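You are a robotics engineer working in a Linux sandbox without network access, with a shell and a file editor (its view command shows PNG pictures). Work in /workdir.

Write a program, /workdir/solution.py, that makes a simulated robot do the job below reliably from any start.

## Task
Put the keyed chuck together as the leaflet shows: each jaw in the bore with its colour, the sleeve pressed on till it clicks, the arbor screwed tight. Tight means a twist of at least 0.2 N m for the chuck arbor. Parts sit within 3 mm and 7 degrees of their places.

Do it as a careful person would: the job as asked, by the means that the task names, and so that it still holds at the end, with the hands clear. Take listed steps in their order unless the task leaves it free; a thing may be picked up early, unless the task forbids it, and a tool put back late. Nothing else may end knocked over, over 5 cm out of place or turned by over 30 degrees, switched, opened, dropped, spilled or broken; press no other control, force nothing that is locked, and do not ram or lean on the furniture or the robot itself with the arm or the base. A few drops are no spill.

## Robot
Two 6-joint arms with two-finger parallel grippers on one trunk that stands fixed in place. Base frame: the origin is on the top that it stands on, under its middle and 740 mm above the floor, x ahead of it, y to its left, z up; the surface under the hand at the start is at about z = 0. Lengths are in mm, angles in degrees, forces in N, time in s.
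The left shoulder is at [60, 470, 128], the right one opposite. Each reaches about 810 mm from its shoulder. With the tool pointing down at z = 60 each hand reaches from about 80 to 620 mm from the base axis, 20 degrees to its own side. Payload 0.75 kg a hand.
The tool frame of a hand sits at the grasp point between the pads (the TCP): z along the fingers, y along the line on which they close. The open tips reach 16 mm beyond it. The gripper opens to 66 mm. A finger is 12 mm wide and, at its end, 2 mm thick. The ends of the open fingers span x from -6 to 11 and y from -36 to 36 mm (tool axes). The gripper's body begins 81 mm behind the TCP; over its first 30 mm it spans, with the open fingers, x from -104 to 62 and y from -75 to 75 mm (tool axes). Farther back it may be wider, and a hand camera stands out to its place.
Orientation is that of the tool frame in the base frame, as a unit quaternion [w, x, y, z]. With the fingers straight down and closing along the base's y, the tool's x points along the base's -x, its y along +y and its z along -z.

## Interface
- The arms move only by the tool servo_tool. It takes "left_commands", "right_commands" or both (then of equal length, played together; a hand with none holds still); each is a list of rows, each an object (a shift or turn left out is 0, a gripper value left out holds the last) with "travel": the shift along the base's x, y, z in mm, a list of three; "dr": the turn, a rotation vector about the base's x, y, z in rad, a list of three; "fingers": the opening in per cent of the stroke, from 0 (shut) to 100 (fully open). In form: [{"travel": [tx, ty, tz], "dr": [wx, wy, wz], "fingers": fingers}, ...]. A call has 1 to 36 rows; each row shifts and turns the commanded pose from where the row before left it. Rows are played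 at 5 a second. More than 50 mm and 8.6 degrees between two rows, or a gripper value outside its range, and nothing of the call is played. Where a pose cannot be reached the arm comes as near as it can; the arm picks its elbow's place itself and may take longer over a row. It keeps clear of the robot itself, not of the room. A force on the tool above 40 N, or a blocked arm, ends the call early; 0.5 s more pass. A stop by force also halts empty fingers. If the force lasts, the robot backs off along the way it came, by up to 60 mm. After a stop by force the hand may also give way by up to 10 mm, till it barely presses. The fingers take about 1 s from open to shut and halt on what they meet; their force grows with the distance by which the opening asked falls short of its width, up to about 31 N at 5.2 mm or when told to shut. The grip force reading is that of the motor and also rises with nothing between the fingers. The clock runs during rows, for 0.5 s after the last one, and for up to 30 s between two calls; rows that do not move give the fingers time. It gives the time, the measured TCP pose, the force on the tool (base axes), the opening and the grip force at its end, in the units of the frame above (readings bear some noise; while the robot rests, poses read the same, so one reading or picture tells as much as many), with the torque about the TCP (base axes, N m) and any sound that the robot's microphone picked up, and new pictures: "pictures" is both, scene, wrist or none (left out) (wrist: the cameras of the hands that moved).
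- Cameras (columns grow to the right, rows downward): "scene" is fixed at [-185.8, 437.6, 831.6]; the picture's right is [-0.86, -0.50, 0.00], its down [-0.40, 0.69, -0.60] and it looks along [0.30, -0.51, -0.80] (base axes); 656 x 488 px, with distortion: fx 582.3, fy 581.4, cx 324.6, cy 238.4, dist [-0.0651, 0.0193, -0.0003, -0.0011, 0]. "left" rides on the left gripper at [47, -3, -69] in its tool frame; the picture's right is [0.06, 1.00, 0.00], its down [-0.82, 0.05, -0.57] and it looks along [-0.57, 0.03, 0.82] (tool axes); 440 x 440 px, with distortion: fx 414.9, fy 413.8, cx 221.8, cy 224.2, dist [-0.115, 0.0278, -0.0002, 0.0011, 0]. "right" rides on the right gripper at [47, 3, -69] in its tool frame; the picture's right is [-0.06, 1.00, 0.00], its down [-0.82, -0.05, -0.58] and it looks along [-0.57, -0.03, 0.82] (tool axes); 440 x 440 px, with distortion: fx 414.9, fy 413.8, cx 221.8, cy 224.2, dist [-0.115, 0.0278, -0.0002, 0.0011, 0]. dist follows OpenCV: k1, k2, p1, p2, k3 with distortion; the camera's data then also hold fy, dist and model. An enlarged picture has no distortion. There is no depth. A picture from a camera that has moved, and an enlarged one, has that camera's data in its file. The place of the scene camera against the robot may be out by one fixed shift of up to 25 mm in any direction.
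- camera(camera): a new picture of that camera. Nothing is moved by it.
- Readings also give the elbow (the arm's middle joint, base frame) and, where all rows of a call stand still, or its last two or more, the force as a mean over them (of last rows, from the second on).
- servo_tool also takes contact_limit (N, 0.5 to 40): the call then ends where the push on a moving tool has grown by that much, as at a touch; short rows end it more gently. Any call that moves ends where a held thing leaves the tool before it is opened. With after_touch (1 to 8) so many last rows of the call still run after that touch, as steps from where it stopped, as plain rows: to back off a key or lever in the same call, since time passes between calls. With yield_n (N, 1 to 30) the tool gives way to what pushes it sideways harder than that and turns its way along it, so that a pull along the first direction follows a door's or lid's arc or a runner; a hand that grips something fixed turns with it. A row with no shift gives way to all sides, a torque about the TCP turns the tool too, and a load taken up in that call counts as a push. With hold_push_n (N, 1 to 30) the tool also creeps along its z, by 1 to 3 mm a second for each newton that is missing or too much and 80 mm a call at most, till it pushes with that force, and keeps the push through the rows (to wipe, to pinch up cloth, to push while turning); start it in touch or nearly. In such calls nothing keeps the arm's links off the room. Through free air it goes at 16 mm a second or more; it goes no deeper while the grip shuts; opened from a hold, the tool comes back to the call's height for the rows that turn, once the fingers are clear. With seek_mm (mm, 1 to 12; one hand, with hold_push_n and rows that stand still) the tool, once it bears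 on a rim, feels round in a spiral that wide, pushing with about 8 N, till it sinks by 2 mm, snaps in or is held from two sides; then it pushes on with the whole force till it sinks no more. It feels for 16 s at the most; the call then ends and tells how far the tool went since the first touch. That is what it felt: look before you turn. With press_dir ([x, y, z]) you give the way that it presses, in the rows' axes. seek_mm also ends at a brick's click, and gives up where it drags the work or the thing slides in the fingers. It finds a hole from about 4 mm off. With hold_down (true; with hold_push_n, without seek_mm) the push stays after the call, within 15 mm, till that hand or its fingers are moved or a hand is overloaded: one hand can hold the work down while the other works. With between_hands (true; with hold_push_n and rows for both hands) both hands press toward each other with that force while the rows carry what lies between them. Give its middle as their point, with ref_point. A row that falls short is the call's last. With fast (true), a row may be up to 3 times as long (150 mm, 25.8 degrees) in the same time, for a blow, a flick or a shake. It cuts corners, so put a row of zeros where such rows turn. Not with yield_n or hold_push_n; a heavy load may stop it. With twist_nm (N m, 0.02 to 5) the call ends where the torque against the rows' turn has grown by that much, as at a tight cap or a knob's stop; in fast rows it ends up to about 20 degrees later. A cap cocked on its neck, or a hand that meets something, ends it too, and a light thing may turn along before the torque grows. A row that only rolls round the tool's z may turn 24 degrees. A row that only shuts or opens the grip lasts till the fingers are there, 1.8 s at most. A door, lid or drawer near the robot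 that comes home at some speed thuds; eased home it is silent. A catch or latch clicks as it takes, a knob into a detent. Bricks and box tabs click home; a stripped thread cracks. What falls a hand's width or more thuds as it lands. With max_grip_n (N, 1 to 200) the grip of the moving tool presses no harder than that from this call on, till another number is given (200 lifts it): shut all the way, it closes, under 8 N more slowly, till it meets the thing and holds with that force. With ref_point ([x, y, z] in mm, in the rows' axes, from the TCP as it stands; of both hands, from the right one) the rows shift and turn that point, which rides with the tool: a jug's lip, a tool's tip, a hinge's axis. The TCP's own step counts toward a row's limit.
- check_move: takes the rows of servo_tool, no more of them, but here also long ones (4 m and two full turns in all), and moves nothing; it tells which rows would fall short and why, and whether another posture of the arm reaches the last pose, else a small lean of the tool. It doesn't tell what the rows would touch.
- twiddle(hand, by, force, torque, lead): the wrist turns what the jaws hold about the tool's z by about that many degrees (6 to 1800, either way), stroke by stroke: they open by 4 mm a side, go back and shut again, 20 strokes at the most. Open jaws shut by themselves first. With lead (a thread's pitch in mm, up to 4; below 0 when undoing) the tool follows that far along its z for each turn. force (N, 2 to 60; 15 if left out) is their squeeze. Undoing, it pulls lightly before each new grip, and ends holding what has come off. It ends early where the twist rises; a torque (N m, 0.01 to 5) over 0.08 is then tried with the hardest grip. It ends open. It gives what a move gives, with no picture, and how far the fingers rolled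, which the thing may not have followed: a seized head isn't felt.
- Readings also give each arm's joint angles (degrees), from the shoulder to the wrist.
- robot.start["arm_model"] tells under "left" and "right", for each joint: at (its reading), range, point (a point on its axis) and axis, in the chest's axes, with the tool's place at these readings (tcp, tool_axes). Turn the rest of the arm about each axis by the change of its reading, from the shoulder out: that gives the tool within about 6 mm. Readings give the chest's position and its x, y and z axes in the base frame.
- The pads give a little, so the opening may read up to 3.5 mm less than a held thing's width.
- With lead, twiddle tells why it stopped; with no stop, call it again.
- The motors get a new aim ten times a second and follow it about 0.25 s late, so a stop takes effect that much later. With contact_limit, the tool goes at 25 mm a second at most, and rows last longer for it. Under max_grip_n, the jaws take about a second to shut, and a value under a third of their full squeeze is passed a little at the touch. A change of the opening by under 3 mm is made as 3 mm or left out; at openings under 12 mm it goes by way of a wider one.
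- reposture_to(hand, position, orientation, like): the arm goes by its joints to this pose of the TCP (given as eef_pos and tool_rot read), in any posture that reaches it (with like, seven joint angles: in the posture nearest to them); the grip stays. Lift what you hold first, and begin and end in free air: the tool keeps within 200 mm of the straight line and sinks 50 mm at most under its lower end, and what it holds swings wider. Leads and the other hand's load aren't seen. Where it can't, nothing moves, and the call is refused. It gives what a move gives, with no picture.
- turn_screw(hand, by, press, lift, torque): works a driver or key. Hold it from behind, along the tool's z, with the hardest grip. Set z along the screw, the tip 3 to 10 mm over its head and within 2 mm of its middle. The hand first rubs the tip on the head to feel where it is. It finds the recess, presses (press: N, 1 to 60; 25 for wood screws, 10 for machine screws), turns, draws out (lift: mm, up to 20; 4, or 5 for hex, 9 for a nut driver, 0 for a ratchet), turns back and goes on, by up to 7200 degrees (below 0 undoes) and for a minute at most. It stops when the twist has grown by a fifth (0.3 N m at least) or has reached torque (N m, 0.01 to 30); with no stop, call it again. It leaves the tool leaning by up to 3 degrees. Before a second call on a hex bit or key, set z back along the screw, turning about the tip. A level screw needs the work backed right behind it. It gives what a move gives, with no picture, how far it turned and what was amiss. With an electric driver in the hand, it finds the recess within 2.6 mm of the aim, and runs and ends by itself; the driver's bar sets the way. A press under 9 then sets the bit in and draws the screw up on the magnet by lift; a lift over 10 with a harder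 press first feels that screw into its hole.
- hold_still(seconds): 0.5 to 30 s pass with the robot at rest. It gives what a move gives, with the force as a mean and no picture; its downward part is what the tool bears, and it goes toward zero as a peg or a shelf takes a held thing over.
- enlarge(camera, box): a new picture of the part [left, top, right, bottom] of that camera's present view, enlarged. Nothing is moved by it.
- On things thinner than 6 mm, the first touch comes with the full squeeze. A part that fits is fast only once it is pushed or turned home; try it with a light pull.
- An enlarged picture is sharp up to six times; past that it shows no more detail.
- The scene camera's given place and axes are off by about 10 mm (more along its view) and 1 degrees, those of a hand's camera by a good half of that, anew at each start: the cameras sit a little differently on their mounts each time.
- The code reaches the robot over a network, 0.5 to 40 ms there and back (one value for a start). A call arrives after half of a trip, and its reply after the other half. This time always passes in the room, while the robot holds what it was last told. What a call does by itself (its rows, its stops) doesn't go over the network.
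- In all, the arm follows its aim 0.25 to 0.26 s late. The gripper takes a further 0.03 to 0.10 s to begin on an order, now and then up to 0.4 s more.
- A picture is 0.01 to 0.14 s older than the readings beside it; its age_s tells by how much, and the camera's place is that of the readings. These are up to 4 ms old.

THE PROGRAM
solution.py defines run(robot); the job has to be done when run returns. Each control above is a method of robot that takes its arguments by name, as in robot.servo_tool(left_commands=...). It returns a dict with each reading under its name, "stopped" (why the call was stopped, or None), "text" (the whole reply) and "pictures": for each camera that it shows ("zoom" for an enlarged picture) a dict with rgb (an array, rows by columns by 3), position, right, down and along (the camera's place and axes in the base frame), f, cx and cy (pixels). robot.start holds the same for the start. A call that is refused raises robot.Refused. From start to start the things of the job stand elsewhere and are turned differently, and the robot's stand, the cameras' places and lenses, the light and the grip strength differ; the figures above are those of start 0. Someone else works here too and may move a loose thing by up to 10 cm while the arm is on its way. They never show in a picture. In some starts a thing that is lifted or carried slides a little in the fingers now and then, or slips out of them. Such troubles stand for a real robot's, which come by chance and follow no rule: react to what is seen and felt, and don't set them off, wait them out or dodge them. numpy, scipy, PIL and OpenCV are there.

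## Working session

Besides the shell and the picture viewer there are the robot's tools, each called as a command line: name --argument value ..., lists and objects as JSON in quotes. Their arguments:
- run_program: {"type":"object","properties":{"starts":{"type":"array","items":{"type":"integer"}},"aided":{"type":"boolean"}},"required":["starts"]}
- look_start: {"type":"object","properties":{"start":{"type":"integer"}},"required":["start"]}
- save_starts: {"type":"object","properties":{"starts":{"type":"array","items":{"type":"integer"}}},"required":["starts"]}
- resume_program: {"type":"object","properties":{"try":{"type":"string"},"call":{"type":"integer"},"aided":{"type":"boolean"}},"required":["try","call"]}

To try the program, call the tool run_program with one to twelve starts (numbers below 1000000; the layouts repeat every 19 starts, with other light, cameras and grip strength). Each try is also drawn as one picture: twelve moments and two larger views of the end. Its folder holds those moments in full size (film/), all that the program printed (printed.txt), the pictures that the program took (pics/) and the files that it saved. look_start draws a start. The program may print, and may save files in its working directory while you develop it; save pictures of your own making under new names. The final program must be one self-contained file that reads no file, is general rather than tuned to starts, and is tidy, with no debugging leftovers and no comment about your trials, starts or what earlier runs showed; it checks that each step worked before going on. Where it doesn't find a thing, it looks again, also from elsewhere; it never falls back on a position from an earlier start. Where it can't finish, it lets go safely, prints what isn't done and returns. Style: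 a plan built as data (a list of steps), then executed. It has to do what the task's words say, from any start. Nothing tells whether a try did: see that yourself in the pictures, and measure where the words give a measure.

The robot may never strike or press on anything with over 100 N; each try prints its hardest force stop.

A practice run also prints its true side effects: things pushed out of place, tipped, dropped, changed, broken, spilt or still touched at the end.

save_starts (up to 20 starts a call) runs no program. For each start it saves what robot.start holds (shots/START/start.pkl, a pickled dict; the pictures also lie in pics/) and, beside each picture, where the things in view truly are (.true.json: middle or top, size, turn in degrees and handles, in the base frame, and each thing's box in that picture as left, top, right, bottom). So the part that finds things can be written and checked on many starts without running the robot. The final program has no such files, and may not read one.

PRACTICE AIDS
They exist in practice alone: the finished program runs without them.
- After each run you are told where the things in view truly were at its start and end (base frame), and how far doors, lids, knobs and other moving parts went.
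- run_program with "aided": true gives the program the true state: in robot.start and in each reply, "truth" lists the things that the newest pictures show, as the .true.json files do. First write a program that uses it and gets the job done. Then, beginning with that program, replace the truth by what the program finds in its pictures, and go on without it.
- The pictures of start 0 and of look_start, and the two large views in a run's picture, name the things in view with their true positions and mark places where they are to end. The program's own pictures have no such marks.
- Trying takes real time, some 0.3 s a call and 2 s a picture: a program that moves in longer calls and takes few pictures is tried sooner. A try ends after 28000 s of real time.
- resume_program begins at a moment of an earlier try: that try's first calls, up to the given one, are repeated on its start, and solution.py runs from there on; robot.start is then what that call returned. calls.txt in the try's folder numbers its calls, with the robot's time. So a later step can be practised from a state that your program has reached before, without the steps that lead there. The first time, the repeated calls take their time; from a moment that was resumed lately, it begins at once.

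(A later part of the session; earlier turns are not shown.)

```bash
cd /workdir && wc -l src/*.py && cat src/h_job.py
```

```text
    97 src/a_base.py
   258 src/b_shapes.py
   305 src/c_vision.py
   172 src/d_model.py
   146 src/e_find.py
   228 src/f_hand.py
   549 src/g_world.py
   772 src/h_job.py
  2527 total


# ---------------------------------------------------------------- the job

TWIST = .26  # N m at which the arbor counts as tight

# The middles of the stretches of table that are searched, and the spots about a middle from which the hand looks.
STRETCHES = {'left': (135, 245), 'middle': (135, 0), 'right': (135, -245),
             'far left': (350, 390), 'far right': (350, -390)}
SCAN = [(70, 95), (-50, 95), (-50, 0), (70, 0), (70, -95), (-50, -95)]
CLOSE_SCAN = [(125, 120), (35, 130), (-65, 120), (-65, 40), (35, 50), (125, 40),
              (125, -40), (35, -50), (-65, -40), (-65, -120), (35, -130), (125, -120)]


class Job:
    """The steps of the plan and what they are made of. `done` names the steps that hold at present."""

    def __init__(self, robot):
        self.sounds = []
        self.hands = {name: Hand(robot, name, self.sounds) for name in SIDES}
        self.world, self.calibration, self.place = World(), None, None
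        self.boards, self.overview, self.done = {}, {}, set()

    # ------------------------------------------------------------ getting about

    def go(self, hand, pose, width=None):
        for other in self.hands.values():
            if other is not hand and other.side * other.pose[1, 3] < 370:
                self.park(other)
        hand.play(route(self.world, hand, pose, width))

    def park(self, hand):
        hand.play(route(self.world, hand, parking(hand)), pace=45)

    def look_at(self, hand, target, distance, tilt, unlike=(), skip=()):
        pose = viewpoint(self.world, hand, target, distance, tilt, unlike, skip)
        if pose is None:
            raise Trouble('no place from which the %s hand can look' % hand.name)
        self.go(hand, pose, STROKE)
        if hand.width < STROKE - 5:
            hand.spread(STROKE)
        return hand.look()

    # ------------------------------------------------------------ finding things

    def survey(self):
        """Finds the fingers, the body, the boards and the leaflet, and learns the arms' errors."""
        self.calibration, self.boards = Calibration({name: hand.model for name, hand in self.hands.items()}), {}
        for hand in self.hands.values():
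            if self.overview:
                self.park(hand)
            else:
                raised = shift(220, hand.side * max(hand.side * hand.pose[1, 3], 140), 280) @ DOWN
                hand.play(np.clip(hand.straight(raised, parking(hand), step=40), JOINT_LOW, JOINT_HIGH), pace=45)
        for hand in self.hands.values():
            spots = ((110, 320), (195, 300), (195, 170), (100, 170), (190, 20))
            views = self.overview[hand.name] = self.sweep(hand, [(x, y * hand.side) for x, y in spots], 265)
            hand.eye, share = find_fingers([view.picture for view in views], hand.model.mount, hand.width)
            if share < .5:
                raise Trouble('the %s fingers were not made out' % hand.name)
            self.measure(4 * [hand], self.overviews(hand.name)[::-1])
            self.find_board(hand)
        self.measure(list(self.hands.values()))
        self.find_leaflet()

    def sweep(self, hand, spots, height):
        """Pictures from above those of the spots that the hand can get to."""
        views = []
        for x, y in spots:
            poses = np.array([overhead(x + aside, y, height + rise, lean)
                              for rise in (0, 35) for aside in (0, -25, 25, -50, 50) for lean in (35, 26, 16)])
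            free = (hand.margin(hand.joints(poses)) > 1) & (self.world.hand_room(poses, hand.width) > 20)
            with contextlib.suppress(Trouble):
                if free.any():
                    self.go(hand, poses[free.argmax()])
                    views.append(hand.look())
        return views

    def measure(self, hands, at_hand=()):
        """Learns the arms' errors from looks at the body by these hands in turn, anew if the looks do not agree.

        The last of the hands finds the body first, if it can in the views that are at hand.
        """
        calibration, earlier = self.calibration, list(self.calibration.sightings)
        for strain in (4.5, 5.5, 6.5, 8):
            self.place = None
            if not any(self.see_body(view) is not None for view in at_hand):
                self.seek_body(hands[-1:])
            self.find_leaflet()
            views, place, missed = [], self.place, 0
            for hand, tilt in zip(hands, (24, 36, 24, 36)):
                views.append(self.look_at(hand, apply(self.world.body, 55 * Z), 215, tilt, views, [BODY]))
                missed += self.see_body(views[-1]) is None
            agreed = all(calibration.strain(hand.name) < strain for hand in hands)
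            if agreed and missed <= len(hands) / 4 and self.place == place:
                return
            calibration.sightings, at_hand = list(earlier), ()
            calibration.solve()
        raise Trouble('the chuck body does not keep still')

    def overviews(self, *names):
        return [self.hands[name].place_view(view) for name in names for view in self.overview[name]]

    def find_leaflet(self):
        """Finds the line of the leaflet's foot, and then its ends along that line."""
        views = [view for view in self.overviews(*self.overview) if view.pose[0, 3] > 150]
        pose = find_flat(views, LEAFLET, (200, 420, -220, 220), [], range(-130, -49, 2)).pose
        matches = [fit(views, LEAFLET, pose @ shift(x, 0, 0), ((1, 1, 3), 5), slop=(.7, 3))
                   for x in range(-150, 151, 10)]
        self.world.fixed['leaflet'] = LEAFLET, max(matches, key=lambda match: match.share * match.count ** .3).pose

    def find_board(self, hand):
        """Finds the board on a hand's side, which serves as a further landmark."""
        shape, calibration = JAW_BOARD if hand.side > 0 else SLEEVE_BOARD, self.calibration
        box = (0, 280, *sorted(hand.side * np.array([80, 360])))
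        board = find_flat(self.overviews(hand.name), shape, box, [(BODY, self.world.body)])
        if board.share < .45:
            raise Trouble('the board on the %s was not found' % hand.name)
        place = calibration.new_place(board.pose)
        self.boards[hand.name + ' board'] = shape, place
        for view in self.overview[hand.name][:4]:
            hand.place_view(view)
            guess = view.slide(shape, calibration.pose(place), 20, scales=np.arange(.96, 1.041, .01))
            match = fit([view], shape, guess, (1.5, 5))
            if match.share > .55:
                calibration.add(calibration.sighting(view, match, place))
        calibration.weed(place)
        self.update()

    def check_board(self, views, spot):
        """Takes note if the board on the side of a spot has been shifted; it then serves as a landmark no longer."""
        name = 'left board' if spot[1] > 0 else 'right board'
        shape, pose = self.world.fixed[name]
        covers = self.world.things(shape)
        match = fit(views, shape, pose, ((.01, .01, 2), (6, 6, 1.5)), covers,
                    guess=views[0].slide(shape, pose, 36, covers))
        if match.share < .4 and len(views) > 2:
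            match = find_flat(views, shape, (-40, 320, spot[1] - 190, spot[1] + 190), covers)
        moved = shift(0, 0, pose[2, 3] - match.pose[2, 3]) @ match.pose
        if match.share > .55 and match.count > 60 and norm(apply(moved @ inv(pose), spot) - spot) > 3.5:
            self.boards.pop(name, None)
            self.world.fixed[name] = shape, moved

    def update(self):
        self.world.move_body(self.calibration.pose(self.place))
        self.world.fixed.update({name: (shape, self.calibration.pose(place))
                                 for name, (shape, place) in self.boards.items()})

    def body_covers(self, view, pose):
        hand = view.hand
        return self.world.fitted(pose) + ([(hand.held.shape, view.grip @ hand.hold)] if hand.held else [])

    def see_body(self, view, search=True):
        """The body's pose as a view shows it, or None. What is seen also improves the arm's model."""
        world, calibration = self.world, self.calibration
        covers, match = functools.partial(self.body_covers, view), None
        if self.place is not None:
            guess = view.slide(BODY, world.body, 14 if search else 6, covers(world.body))
            match = fit([view], BODY, world.body, (1.5, 4) if search else (.5, 1.2), covers(guess), guess=guess)
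        if search and (match is None or match.share < .55 or match.count < 60):
            match = max(filter(None, (match, find_body(view, covers))), key=quality, default=None)
        if (match is None or match.count < 35 or match.share < (.45 if match.count > 60 else .6)
                or angle(match.pose[:3, 2], Z) > 12):
            return None
        if self.place is None or calibration.surprise(calibration.sighting(view, match, self.place)) > 5.5:
            if not search:
                return None
            self.place = calibration.new_place(match.pose)
        calibration.add(calibration.sighting(view, match, self.place))
        self.update()
        view.hand.place_view(view)
        return fit([view], BODY, world.body, (.15, (.7, .7, .4)), covers(world.body), (4, 3, 2), slop=(.01, .05)).pose

    def seek_body(self, hands):
        """Looks for the body over the middle of the table, best with an empty hand."""
        for hand in sorted(hands, key=lambda hand: (hand.held is not None, abs(hand.pose[1, 3]))):
            for y in (0, 70, -70):
                if any(self.see_body(view) is not None for view in self.sweep(hand, [(170, y)], 250)):
                    return
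        raise Trouble('the chuck body was not found')

    def sight_body(self, hand, goal):
        """Looks at the body with the hand turned as at a pose near it, from where it shows past the hand's load."""
        world, view, options = self.world, copy.copy(self.overview[hand.name][0]), []
        offsets = lattice(*[np.arange(-66, 67, 22)] * 2, (0, 20, 45, 70))
        poses = np.array([shift(offset) @ goal for offset in offsets])
        free = (world.load_room(hand, poses, hand.width) > 9) & (hand.margin(hand.joints(poses)) > 0)
        for distance, k in sorted(zip(norm(offsets[free], axis=1) / 40, np.flatnonzero(free))):
            if options and min(options)[0] < distance - 6:
                break
            view.grip, view.pose, view.covers = poses[k], poses[k] @ hand.eye, [(fingers_shape(hand.width), poses[k])]
            shown = len(view.outline(BODY, world.body, self.body_covers(view, world.body)))
            options.append((distance - min(shown / 40, 6), k))
        if not options:
            raise Trouble('no place from which the %s hand can see the chuck' % hand.name)
        self.go(hand, poses[min(options)[1]])
        view = hand.look()
        if hand.held:
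            self.see_hold(hand, view)
        return self.see_body(view)

    def approach(self, hand, goal):
        """Looks at the body from near a pose given in its frame; tells whether it stands where it was thought to."""
        before = self.world.body
        if self.sight_body(hand, before @ goal) is None:
            self.seek_body(self.hands.values())
        return alike(self.world.body, before, 8, 4)

    def scan(self, hand, stretch, parts, spots=SCAN):
        """Looks for parts on a stretch of the table: quickly for those that show clearly, then thoroughly."""
        world, (x, y), hints = self.world, STRETCHES[stretch], {}
        box = (x - 205, x + 205, y - 205, y + 205)
        views = self.sweep(hand, [(x + dx, y + hand.side * dy) for dx, dy in spots], 170)
        if not views:
            return
        if stretch in SIDES:
            self.check_board(views, np.array([x, y, 0]))
        fixtures = [*world.fixed.values(), (BODY, world.body)]
        for known, floors, places, least in ((fixtures, (0, 9), 4, .52), ([], FLOORS, 12, .27)):
            chart = Chart(views, box, 1.7, known)
            cells = np.dstack([chart.grid, np.full(chart.grid.shape[:2], 25)])
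            allowed = world.clearance(cells, JAW_BOARD, SLEEVE_BOARD, *world.parts) > 4
            for part in [part for part in parts if part.pose is None]:
                for other in world.parts:
                    if other.pose is not None and (known or other.shape is part.shape):
                        chart.forget(apply(other.pose, other.shape.points))
                merit, covers = functools.partial(world.merit, part), world.things()
                ways = ways_to_lie(part.shape, rests(part.kind, floors), 15)
                matches = find_part(chart, part.shape, ways, covers, merit, places, 7, allowed)
                matches += [fit(views, part.shape, pose, (3, 2), covers, (5, 3, 2)) for pose in world.holders(part)]
                matches.sort(key=merit, reverse=True)
                part.leads = [match.pose for match in matches[:3] if merit(match) > least] + hints.get(part, [])
                part.pose = part.leads.pop(0) if part.leads else None
                hints[part] = [match.pose for match in matches[:1] if merit(match) > .15]

    def find_parts(self):
        for hand in self.hands.values():
            self.scan(hand, hand.name, [part for part in self.world.parts if part.side == hand.name])

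    def nearest_hands(self, part, y):
        """The hands, the one that is better placed for a part at this y first."""
        return sorted(self.hands.values(), key=lambda hand: -hand.side * y - 80 * (hand.name == part.side))

    def locate(self, part):
        """Makes sure of a part's pose; where it is not as expected, the table is searched."""
        stretches = sorted(STRETCHES, key=lambda name: norm(np.subtract(STRETCHES[name], (135, part.last_y))))
        for stretch in (None, *stretches):
            if stretch:
                self.scan(self.nearest_hands(part, STRETCHES[stretch][1])[0], stretch, [part], CLOSE_SCAN)
            while part.pose is not None:
                if self.examine(part):
                    part.last_y, part.leads = part.middle()[1], []
                    return
                part.pose = part.leads.pop(0) if part.leads else None
        part.on_body = part.seat = free_seats(self.world, part)[0] if part.seat is None else part.seat
        raise Trouble('the %s was not found on the table' % part.name)

    def examine(self, part):
        """Takes two close looks at where a part is thought to be, and two more in doubt; tells whether it is there."""
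        world, middle, views = self.world, part.middle(), []
        hand = next((hand for hand in self.nearest_hands(part, middle[1])
                     if viewpoint(world, hand, middle, 165, 12) is not None), None)
        if hand is None:
            return False
        for tilts, enough in (((12, 36), .48), ((24, 48), .32)):
< truncated lines 276-495 >
...[0].kind == 'arbor')
        for tilt in (24, 40):
            views.append(self.look_at(hand, target, 155, tilt, views, [part.shape for part in parts]))
            if self.see_body(views[-1]) is None and len(views) == 1:
                self.seek_body(self.hands.values())
                raise Trouble('the chuck body was not where it had been')
            if close_up:
                close_ups.append(hand.enlarge(views[-1], target, close_up))
        views = [hand.place_view(view) for view in views]
        for part in parts:
            guesses = [part.pose] + [world.body @ part.seat @ offset for offset in STRAYS[part.kind]]
            matches = [fit(views, part.shape, guess, (4, 2.5), world.things(part), (6, 4, 3, 2)) for guess in guesses]
            turn_cost = (part.kind == 'half') / 250
            match = max(matches, key=lambda match: quality(match) - turn_cost * gap(match.pose, part.pose)[1])
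            part.pose, part.on_body = match.pose, inv(world.body) @ match.pose
            if quality(match) < .3:
                part.pose, part.on_body, part.seat, part.last_y = None, None, None, world.body[1, 3]
                self.done.discard(part.name)
                raise Trouble('the %s is not on the chuck' % part.name)
        return [hand.place_view(view) for view in close_ups]

    def seated(self, part):
        """Whether a part sits well enough for the next step; a jaw or the ring that hangs is pressed down."""
        distance, degrees = LEEWAY[part.kind]
        for pressed in range(3):
            self.inspect(part)
            if part.astray()[0] < distance + .7 * pressed and part.astray()[1] < degrees:
                if part.kind in ('jaw', 'ring'):
                    part.on_body = part.seat
                return True
            in_line = part.astray()[1] <= 12 and norm((inv(part.seat) @ part.on_body)[:2, 3]) <= 3
            if pressed == 2 or part.kind not in ('jaw', 'ring') or not in_line:
                break
            self.press(part, 2 if part.kind == 'jaw' else 22, 8)
        return False

    def come_to(self, hand, pose, width):
        """Brings the empty fingers to a pose in the body's frame; returns the body's pose as it shows from there."""
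        for _ in range(3):
            before = self.world.body
            self.go(hand, before @ pose @ shift(0, 0, -25), width)
            hand.spread(width)
            body = self.see_body(hand.look())
            if body is None and not self.approach(hand, pose @ shift(0, 0, -25)):
                continue
            if alike(self.world.body, before, 5, 4):
                if body is None:
                    body = self.world.body
                    self.go(hand, body @ pose @ shift(0, 0, -25))
                hand.play(hand.straight(body @ pose), pace=6)
                hand.settle(body @ pose, within=1, weights=(1, 1, .7))
                return body
        raise Trouble('the chuck body does not keep still')

    def press(self, part, width, force):
        """Pushes on a part on the chuck with both fingertips, ever harder, till it snaps or the force is reached."""
        world, hand = self.world, self.hand_at_chuck()
        top = part.seat @ shift(0, 0, apply(inv(part.seat) @ part.on_body, part.shape.points)[:, 2].max() + 6)
        poses = np.array([top @ turn(Z, spin) @ turn(Y, lean) @ DOWN @ shift(np.clip(-lean / 3, -5, 5), 0, -TIP)
                          for spin, lean in lattice(range(0, 360, 15), range(-40, 41, 5))])
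        cost = 3 * (1 + poses[:, 2, 2]) + np.abs(hand.joints(world.body @ poses) - hand.q).max(1) / 90
        for trial in (shift(-10 * top[:3, 2]) @ poses, poses @ shift(0, 0, -25)):
            cost += pose_costs(world, hand, world.body @ trial, (width,), part, need=-1)
        if cost.min() >= NEVER / 9:
            raise Trouble('the %s cannot be pressed' % part.name)
        body = self.come_to(hand, poses[cost.argmin()], width)
        pose, way, heard = body @ poses[cost.argmin()], -(body @ top)[:3, 2], len(self.sounds)
        for push in np.r_[4, 4, 4, 4, np.arange(8, force + 1, 4)]:
            goal = shift(way * (-hand.miss(pose, TIP * Z) @ way)) @ pose
            whole = hand.play([hand.joints(goal)], touching=True, push=(push * way, TIP * Z))
            if not whole or 'snap' in self.sounds[heard:]:
                break
        hand.relax()
        hand.play(hand.straight(pose), pace=6)

    def read_nut(self):
        """How the halves lie on the collar: the turn of their split, their gape across it and their slip along it."""
        world, halves = self.world, self.world.halves()
        close_ups = self.inspect(*halves, close_up=31)
        for half in halves:
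            if angle(half.on_body[:3, 2], Z) > 8 or half.on_body[2, 3] > COLLAR + 3:
                self.reject(half, 'does not lie on the collar')
        apart, ring = (halves[0].on_body - halves[1].on_body)[:3, 3], halves[0].seat.copy()
        ring[:2, 3] = np.mean([half.on_body[:2, 3] for half in halves], 0)
        if apart @ ring[:3, 0] > .5:
            ring = ring @ turn(Z, np.mean([heading((inv(half.seat) @ half.on_body)[:3, 0]) for half in halves]))
        else:
            ring = ring @ turn(Z, split_turn(close_ups, world.body @ ring, world.things(*halves)))
        gape, slip, _ = apart @ ring[:3, :3]
        return wrap(heading(ring[:3, 0]), 180), max(gape, 0), slip

    def close_nut(self):
        """Brings the halves together round the jaws and turns their split to where the leaflet shows it."""
        halves = self.world.halves()
        if self.world.part('sleeve').on_body is not None:
            return
        for leeway in np.arange(8) / 4:
            yaw, gape, slip = self.read_nut()
            if abs(slip) > 4.2 and gape < 1:
                self.reject(halves[1], 'has slid past the other half')
            finished = abs(yaw) < 3.2 + leeway and np.hypot(gape, slip) < 1.2 + leeway
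            if not finished:
                sweep = -yaw * (abs(yaw) >= 3.2 + leeway and abs(slip) < 1.7 + leeway)
                yaw += self.grip_nut(yaw, sweep, heading((gape + 1, slip)))
            for half in halves:
                half.seats = nut_seats(yaw)
                half.on_body = half.seat = min(half.seats, key=lambda seat: gap(seat, half.on_body)[1])
            if finished:
                return
        raise Trouble('the nut does not close')

    def grip_nut(self, yaw, sweep, offset):
        """Turns the nut by up to `sweep` and returns that turn, or just closes the fingers on it, aslant by `offset`.

        Under a firm grip the halves slide past each other, unless it is nearly square to their split.
        """
        def bias(azimuths):
            slant = wrap(azimuths - 90, 180)
            if sweep:
                return np.abs(slant) / 12 + 9 * (np.abs(slant) > 11) + NEVER * (np.abs(slant) > 21)
            return ((slant - np.clip(.8 * offset, -35, 35)) / 12) ** 2

        world, centre = self.world, shift(0, 0, COLLAR + 6) @ turn(Z, yaw)
        sweeps = [(sweep, 0), (sweep / 2, 6), (sweep / 4, 12)]
        hand, grips = best_orbit(world, self.hands, world.body @ centre, 12.5, (STROKE, 52),
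                                 world.halves(), sweeps, bias)
        body = self.come_to(hand, centre @ grips[0], STROKE)
        if sweep:
            hand.squeeze(10)
            hand.play([hand.joints(body @ centre @ grip) for grip in grips[1:]], pace=20, touching=True, twist_nm=.4)
            hand.relax()
        else:
            hand.spread(48.4)
        hand.spread(62)
        self.withdraw(hand)
        return heading((grips[-1] @ inv(grips[0]))[:3, 0])

    def clicked(self):
        return self.sounds[-1:] == ['snap']

    def click_sleeve(self):
        """Presses the sleeve on till it clicks."""
        sleeve = self.world.part('sleeve')
        for _ in range(3):
            if not self.clicked():
                self.press(sleeve, 38, 32)
            self.inspect(sleeve)
            if self.clicked() or sleeve.astray()[1] > 5:
                break
        if sleeve.astray()[0] > (3.5 if self.clicked() or sleeve.fast else 1):
            self.reject(sleeve, 'does not go home')
        if not self.clicked():
            print('the sleeve was pressed fully down, but no click was heard')
        sleeve.on_body = sleeve.seat

    def screw(self, turns):
        """Turns the arbor in, stroke by stroke, by so many turns or till it has resisted twice; tells whether it has.

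        Once it has resisted the strokes are short, since fingers that slip on it drag the stand along.
        """
        world, arbor, stops = self.world, self.world.part('arbor'), []
        height = arbor.on_body[2, 3]
        hand, grips = best_orbit(world, self.hands, world.body @ shift(0, 0, height + 25), 9, (38, 26), [arbor],
                                 [(-sweep, 600 / sweep) for sweep in range(40, 171, 10)])
        axis = self.come_to(hand, shift(0, 0, height + 25) @ grips[0], 38)
        while turns > 0 and sum(stops[-4:]) < 2:
            if len(stops) % 5 == 4 or any(stops[-3:]):
                match = fit([hand.look()], ARBOR, axis @ shift(0, 0, height), (.3, (2, 2, .7)), world.things(arbor),
                            slop=(.01, .05))
                if quality(match) > .3:
                    axis = shift(*(match.pose - axis)[:2, 3], 0) @ axis
            resisted, gone = self.stroke(hand, axis @ shift(0, 0, height + 25) @ grips[:5 if any(stops[-3:]) else None])
            stops.append(resisted)
            turns, height = turns - max(gone, .05), max(height - PITCH * gone, arbor.seat[2, 3])
            arbor.on_body = shift(0, 0, height)
        world.move_body(world.body)
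        self.withdraw(hand)
        return sum(stops[-4:]) == 2

    def stroke(self, hand, poses):
        """Grips the arbor, turns it along the poses and goes back open; returns whether it resisted, and the turns."""
        path, head = [hand.joints(pose) for pose in poses], 9 * Z
        if hand.settle(poses[0], head, 1.6, weights=(1, 1, .8)) > 5:
            raise Trouble('the open fingers are held up at the arbor')
        hand.squeeze(200)
        if not 22 < hand.width < 28:
            raise Trouble('the fingers did not close properly on the arbor')
        whole = hand.play(path[1:], pace=42, touching=True, push=(-3 * Z, head), twist_nm=TWIST)
        resisted = 'torque' in (hand.reply['stopped'] or '')
        if whole and norm(hand.miss(poses[-1], head)[:2]) > 5.5:
            raise Trouble('the arbor has shifted')
        reached = int(np.argmin([gap(pose, hand.pose)[1] for pose in poses]))
        hand.spread(38)
        hand.play(path[:max(reached, 1)][::-1], pace=42)
        return resisted, gap(poses[0], poses[reached])[1] / 360

    def tighten_arbor(self):
        """Screws the arbor down till it resists, or till the fingers have slipped on it at their hardest grip."""
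        arbor, tight = self.world.part('arbor'), False
        for _ in range(6):
            self.inspect(arbor)
            if arbor.astray()[1] > 7:
                self.reject(arbor, 'stands askew')
            thread = max(arbor.on_body[2, 3] - arbor.seat[2, 3], 0)
            if thread < 1.5 and tight:
                return
            tight = self.screw(thread / PITCH + 1.3) or thread < 1.5
        raise Trouble('the arbor does not screw in')

    # ------------------------------------------------------------ after trouble

    def recover(self, lay_down):
        """Leaves both hands empty and free; what they held is laid down by `lay_down`."""
        for hand in self.hands.values():
            hand.balks.append(hand.q)
            hand.relax()
            part = hand.held
            if part and hand.lost_hold():
                hand.held, part.on_body, part.last_y = None, part.seat, hand.pose[1, 3]
            if hand.held:
                lay_down(self, hand)
            elif hand.gripping:
                hand.spread(min(hand.width + 12, STROKE))

    def put_back(self, hand):
        self.draw_back(hand)
        self.set_down(hand)

    def unload(self, hand):
        """Lowers the held part where it is, as far as there is room, and lets it go."""
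        part, poses = hand.held, np.array([shift(0, 0, -drop) @ hand.pose for drop in range(0, 400, 3)])
        free = (self.world.load_room(hand, poses, hand.width) > 1) & (hand.margin(hand.joints(poses)) > -1)
        hand.play([hand.q, *(hand.joints(pose) for pose in poses[1:free.argmin()])], pace=10, touching=True)
        self.let_go(hand)
        part.pose, part.on_body, part.last_y = None, part.seat, hand.pose[1, 3]


# ---------------------------------------------------------------- the plan

# When a step goes wrong, the one that it relies on is checked again.
Step = collections.namedtuple('Step', 'name action arguments relies_on', defaults=[(), None])

PLAN = [
    Step('survey of the table', Job.survey),
    Step('search for the parts', Job.find_parts),
    Step('red jaw', Job.install, ['red jaw']),
    Step('yellow jaw', Job.install, ['yellow jaw']),
    Step('blue jaw', Job.install, ['blue jaw']),
    Step('first nut half', Job.install, ['first nut half']),
    Step('second nut half', Job.install, ['second nut half']),
    Step('closing of the nut', Job.close_nut),
    Step('sleeve', Job.install, ['sleeve'], 'closing of the nut'),
    Step('click of the sleeve', Job.click_sleeve, (), 'closing of the nut'),
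    Step('back ring', Job.install, ['back ring'], 'click of the sleeve'),
    Step('arbor', Job.install, ['arbor'], 'click of the sleeve'),
    Step('tightening of the arbor', Job.tighten_arbor, (), 'click of the sleeve'),
]
TRIES = 12


def execute(job, mishaps):
    """Works off the plan; after a mishap, it goes on with the first step that is not, or no longer, done."""
    setbacks = collections.Counter()
    while len(job.done) < len(PLAN) and max(setbacks.values(), default=0) < TRIES:
        step = next(step for step in PLAN if step.name not in job.done)
        try:
            step.action(job, *step.arguments)
            job.done.add(step.name)
        except mishaps as mishap:
            print('%s: %s' % (step.name, mishap))
            setbacks[step.name] += 1
            job.done.discard(step.relies_on)
            for lay_down in (Job.put_back, Job.put_back, Job.put_back, Job.unload):
                with contextlib.suppress(*mishaps):
                    job.recover(lay_down)
                    break


def run(robot):
    # A picture that shows nothing of use may leave a search with no result, which counts as a mishap, too.
    mishaps = Trouble, robot.Refused, ValueError, LookupError, TypeError, cv2.error
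    job = Job(robot)
    execute(job, mishaps)
    for hand in job.hands.values():
        with contextlib.suppress(*mishaps):
            job.park(hand)
    missing = [step.name for step in PLAN if step.name not in job.done]
    print('not done: ' + ', '.join(missing) if missing else 'the chuck is assembled')
```

```bash
cd /workdir && sed -n 268,500p src/h_job.py
```

```text
            self.check_board(views[-2:], middle)
            match = world.identify(part, views)
            merit = world.merit(part, match) if match else 0
            if merit > enough:
                part.pose = world.grounded(part, match.pose)
                return True
            if merit < .27:
                break
        return False

    # ------------------------------------------------------------ taking a part

    def pick(self, hand, part, grasp, grip):
        """Takes a part and lifts it."""
        hold, opening = inv(grip) @ part.pose, safe_opening(self.world, part, grasp, grip)
        hand.spread(opening)
        self.go(hand, grip @ shift(0, 0, -30))
        view, covers = hand.look(), self.world.things(part)
        match = fit([view], part.shape, part.pose, (1.5, 1.5), covers, (6, 4, 3, 2), slop=(.01, .05),
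                    guess=view.slide(part.shape, part.pose, 16, covers))
        if quality(match) < .35 or gap(match.pose, part.pose)[0] > 8:
            raise Trouble('the %s is no longer where it was' % part.name)
        ray = apply(match.pose, part.shape.middle) - view.pose[:3, 3]
        rise = apply(match.pose, part.shape.middle)[2] - part.middle()[2]
        seen = shift(ray / ray[2] * (np.clip(rise, -1, 1) - rise)) @ match.pose
        grip = hand.reachable(seen @ inv(hold))
        hand.play(hand.straight(grip @ shift(0, 0, -14)), pace=12)
        if hand.settle(grip @ shift(0, 0, -14), within=1.5) < 4.5:
            hand.play(hand.straight(grip), pace=6)
            if hand.settle(grip, within=1.1, weights=(1, 1, 1)) < 4:
                hand.squeeze(part.force)
        if not (hand.gripping and grasp.width - 5 < hand.width < grasp.width + 2):
            hand.spread(opening)
            self.withdraw(hand)
            raise Trouble('the fingers did not close properly on the %s' % part.name)
        hold = inv(hand.pose) @ seen
        hand.take(part, grasp, shift(0, apply(inv(grip) @ seen, grasp.site)[1] - apply(hold, grasp.site)[1], 0) @ hold)
        rise = part.pose[:3, 2] * 34 if part.kind in ('jaw', 'arbor') and part.pose[2, 2] > .9 else 22 * Z
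        fitted, part.pose, part.on_body = part.on_body is not None, None, None
        if part.kind == 'sleeve':
            self.sounds.clear()
        if fitted:
            self.draw_back(hand)
        else:
            part.seat = None
            hand.play(hand.straight(hand.reachable(shift(rise) @ hand.pose)), pace=8)
        self.see_hold(hand, hand.look())

    def see_hold(self, hand, view):
        """Finds how the part lies between the fingers; one that has shifted there gets a new first hold."""
        part, view = hand.held, copy.copy(view)
        if hand.lost_hold():
            raise Trouble('the %s slipped out of the fingers' % part.name)
        view.covers = [*view.covers, (BODY, self.world.body), *self.world.fitted(self.world.body)]
        hold = fit_hold(view, part.shape, hand.first_hold, hand.hold)
        found = find_hold(view, part.shape, hand.hold, hand.grasp.site)
        clarity, rival = evidence(view, part.shape, hold), evidence(view, part.shape, found)
        if rival > max(1.15 * clarity + (1.5 if clarity < .75 * hand.clarity else 6), 9):
            hand.first_hold, hold, clarity = found, found, rival
        if clarity > 4:
            hand.hold, hand.clarity = hold, clarity

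    # ------------------------------------------------------------ bringing it to the chuck

    def present(self, hand, part):
        """Chooses a seat for the held part and brings the part before it; returns the part's spin."""
        world = self.world
        for _ in range(4):
            cost, [(seat, spin)] = seat_costs(world, hand, part, [hand.grasp._replace(pose=inv(hand.hold))], -1.4)
            if cost[0] >= NEVER / 9:
                raise Trouble('the %s cannot be fitted as it is held' % part.name)
            if self.approach(hand, seat @ part.way[0] @ spin @ inv(hand.hold)):
                break
        else:
            raise Trouble('the chuck body does not keep still')
        part.seat = seat
        self.go(hand, world.body @ seat @ part.way[0] @ spin @ inv(hand.hold))
        return spin

    def aim(self, hand, body, pose, within):
        """Brings the held part to a pose in the body's frame; returns the body's pose as it shows from there."""
        goal = hand.reachable(body @ pose @ inv(hand.hold))
        if gap(goal, hand.pose)[0] > 4:
            hand.play(hand.straight(goal), pace=8)
        hand.settle(goal, hand.hold[:3, 3], within)
        view = hand.look()
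        self.see_hold(hand, view)
        seen = self.see_body(view, search=False)
        return body if seen is None else seen

    def slide_in(self, hand, near, home, force, short=2):
        """Moves the held part along a line in short steps, pushing where it is held up; tells if it got through."""
        point, length = hand.hold[:3, 3], gap(near, home)[0]
        way = unit(apply(home, point) - apply(near, point))
        for gone in np.r_[np.arange(7, length - 2, 7), length]:
            goal = blend(near, home, gone / length)
            for push in (0, force / 2, force):
                hand.play(hand.straight(goal, step=3), pace=3, touching=True, push=(push * way, point))
                if hand.miss(goal, point) @ way < 2:
                    break
            else:
                break
        through = hand.miss(home, point) @ way < short
        hand.relax()
        return through

    def lower(self, hand, part):
        """Brings the held part onto its seat; if it shifts in the fingers, it is drawn back and presented anew."""
        planned, nudges = None, 3 * [(0, 0)] + [(1, 0), (-.5, .9), (-.5, -.9), (-1.4, 0), (.7, -1.2), (.7, 1.2)]
        for attempt, nudge in enumerate(nudges):
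            if planned is None or not alike(hand.hold, planned, 5, 7):
                self.draw_back(hand)
                spin, planned = self.present(hand, part), hand.hold
                far, near, home = (part.seat @ offset @ spin for offset in part.way)
                if part.kind == 'half' and any(half.on_body is not None for half in self.world.halves()):
                    if overhang(inv(planned)) > 10.5:
                        raise Trouble('the fingers would push the other nut half off the collar')
                    home = home @ shift(max(overhang(inv(planned)) / 2 - 3, 0), 0, 0)
                body = self.aim(hand, self.world.body, far, 2)
            if alike(hand.hold, planned, 5, 7):
                body = self.aim(hand, body, near, 1.5)
            if alike(hand.hold, planned, 5, 7):
                start, goal = (hand.reachable(shift(*nudge, 0) @ body @ pose @ inv(hand.hold)) for pose in (near, home))
                hand.settle(start, hand.hold[:3, 3], part.play, weights=(1, 1, .3))
                through = self.slide_in(hand, start, goal, part.push, part.short + (part.kind == 'ring') * attempt / 3)
                if through and part.kind in ('half', 'sleeve'):
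                    hand.settle(goal, apply(hand.hold, 2 * part.shape.middle * Z), .8, weights=(1, 1, .3))
                self.see_hold(hand, hand.look())
                off = inv(body @ home) @ hand.pose @ hand.hold
                if through and norm(off[:2, 3]) < 4.5 and off[2, 3] < part.short + 3 and angle(off[:3, 2], Z) < 9:
                    return
        raise Trouble('the %s does not go into its place' % part.name)

    def draw_back(self, hand):
        """Draws the held part clear of its seat, the way it came; one that sticks is let go where it is."""
        part = hand.held
        for offset in part.way[1::-1] if part.seat is not None else ():
            seat, here = self.world.body @ part.seat, (hand.pose @ hand.hold)[:3, 3]
            goal = hand.reachable(shift((seat @ offset)[:3, 3] - here) @ hand.pose)
            if norm(offset[:3, 3]) > norm(here - seat[:3, 3]) + 1 and not self.slide_in(hand, hand.pose, goal, 14, 8):
                part.on_body, part.fast = inv(self.world.body) @ hand.pose @ hand.hold, True
                self.let_go(hand)
                raise Trouble('the %s sticks in the chuck' % part.name)
        part.seat = None

    def let_go(self, hand):
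        part, pose = hand.held, hand.pose @ hand.hold
        hand.spread(min(hand.grasp.width + (4.5 if part.kind == 'jaw' else 7), STROKE))
        hand.held, part.pose = None, pose
        self.withdraw(hand)

    def withdraw(self, hand):
        """Draws the fingers back along themselves, as far as the arm reaches."""
        path = [np.clip(q, JOINT_LOW - 1, JOINT_HIGH + 1) for q in hand.straight(hand.pose @ shift(0, 0, -30))]
        hand.play([hand.q, *(q for q in path if hand.margin(q) > -1.5)], pace=10)

    def set_down(self, hand, wished=()):
        """Lays the held part down; if it shifts in the fingers on the way, its place is chosen anew."""
        part = hand.held
        for _ in range(3):
            grip, planned = laying_grip(self.world, hand, wished), hand.hold
            rest = grip @ planned
            lift = shift(0, 0, 30 if part.kind in ('jaw', 'arbor') and rest[2, 2] > .9 else 14)
            self.go(hand, hand.reachable(lift @ grip))
            self.see_hold(hand, hand.look())
            if alike(hand.hold, planned, 4, 5):
                grip = hand.reachable(rest @ inv(hand.hold))
                break
        hand.settle(hand.reachable(lift @ grip), hand.hold[:3, 3], 1.2)
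        self.slide_in(hand, hand.pose, shift(0, 0, -1) @ grip, 3)
        self.let_go(hand)
        part.pose = rest

    def fetch(self, part):
        """Takes a loose part so that it can be fitted, by way of other resting places if need be; returns the hand."""
        for _ in range(5):
            self.locate(part)
            move = allowed_move(best_move, self.world, self.hands, part)
            self.pick(move.hand, part, move.grasp, move.grip)
            if move.rests is None:
                return move.hand
            self.set_down(move.hand, move.rests)
        raise Trouble('the %s does not come to lie so that it can be fitted' % part.name)

    def reject(self, part, fault):
        """Takes a badly fitted part off the chuck again."""
        self.done.discard(part.name)
        move = allowed_move(easiest_move, self.world, self.hands, part)
        self.pick(move.hand, part, move.grasp, move.grip)
        raise Trouble('the %s %s' % (part.name, fault))

    def install(self, name):
        """Brings a part onto its seat and makes sure of it there."""
        world, part = self.world, self.world.part(name)
        if part.on_body is None:
            if part.kind == 'half' and all(half.on_body is None for half in world.halves()):
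                choose_nut_seats(world, self.hands)
            hand = self.fetch(part)
            self.lower(hand, part)
            part.on_body = part.seat
            self.let_go(hand)
        if not self.seated(part):
            self.reject(part, 'does not sit in its place')

    # ------------------------------------------------------------ work at the chuck

    def hand_at_chuck(self):
        return min(self.hands.values(), key=lambda hand: norm(hand.pose[:3, 3] - self.world.body[:3, 3]))

    def inspect(self, *parts, close_up=0):
        """Finds how parts sit on the chuck; a part that is not there has to be fetched anew.

        It returns enlarged views of what lies within `close_up` mm of their middle.
        """
        world, hand, views, close_ups = self.world, self.hand_at_chuck(), [], []
        world.move_body(world.body)
        target = np.mean([part.middle() for part in parts], 0)
        target[2] = apply(parts[0].pose, parts[0].shape.points)[:, 2].max() - 25 * (parts[0].kind == 'arbor')
        for tilt in (24, 40):
            views.append(self.look_at(hand, target, 155, tilt, views, [part.shape for part in parts]))
            if self.see_body(views[-1]) is None and len(views) == 1:
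                self.seek_body(self.hands.values())
                raise Trouble('the chuck body was not where it had been')
            if close_up:
                close_ups.append(hand.enlarge(views[-1], target, close_up))
        views = [hand.place_view(view) for view in views]
        for part in parts:
            guesses = [part.pose] + [world.body @ part.seat @ offset for offset in STRAYS[part.kind]]
            matches = [fit(views, part.shape, guess, (4, 2.5), world.things(part), (6, 4, 3, 2)) for guess in guesses]
            turn_cost = (part.kind == 'half') / 250
            match = max(matches, key=lambda match: quality(match) - turn_cost * gap(match.pose, part.pose)[1])
            part.pose, part.on_body = match.pose, inv(world.body) @ match.pose
            if quality(match) < .3:
```

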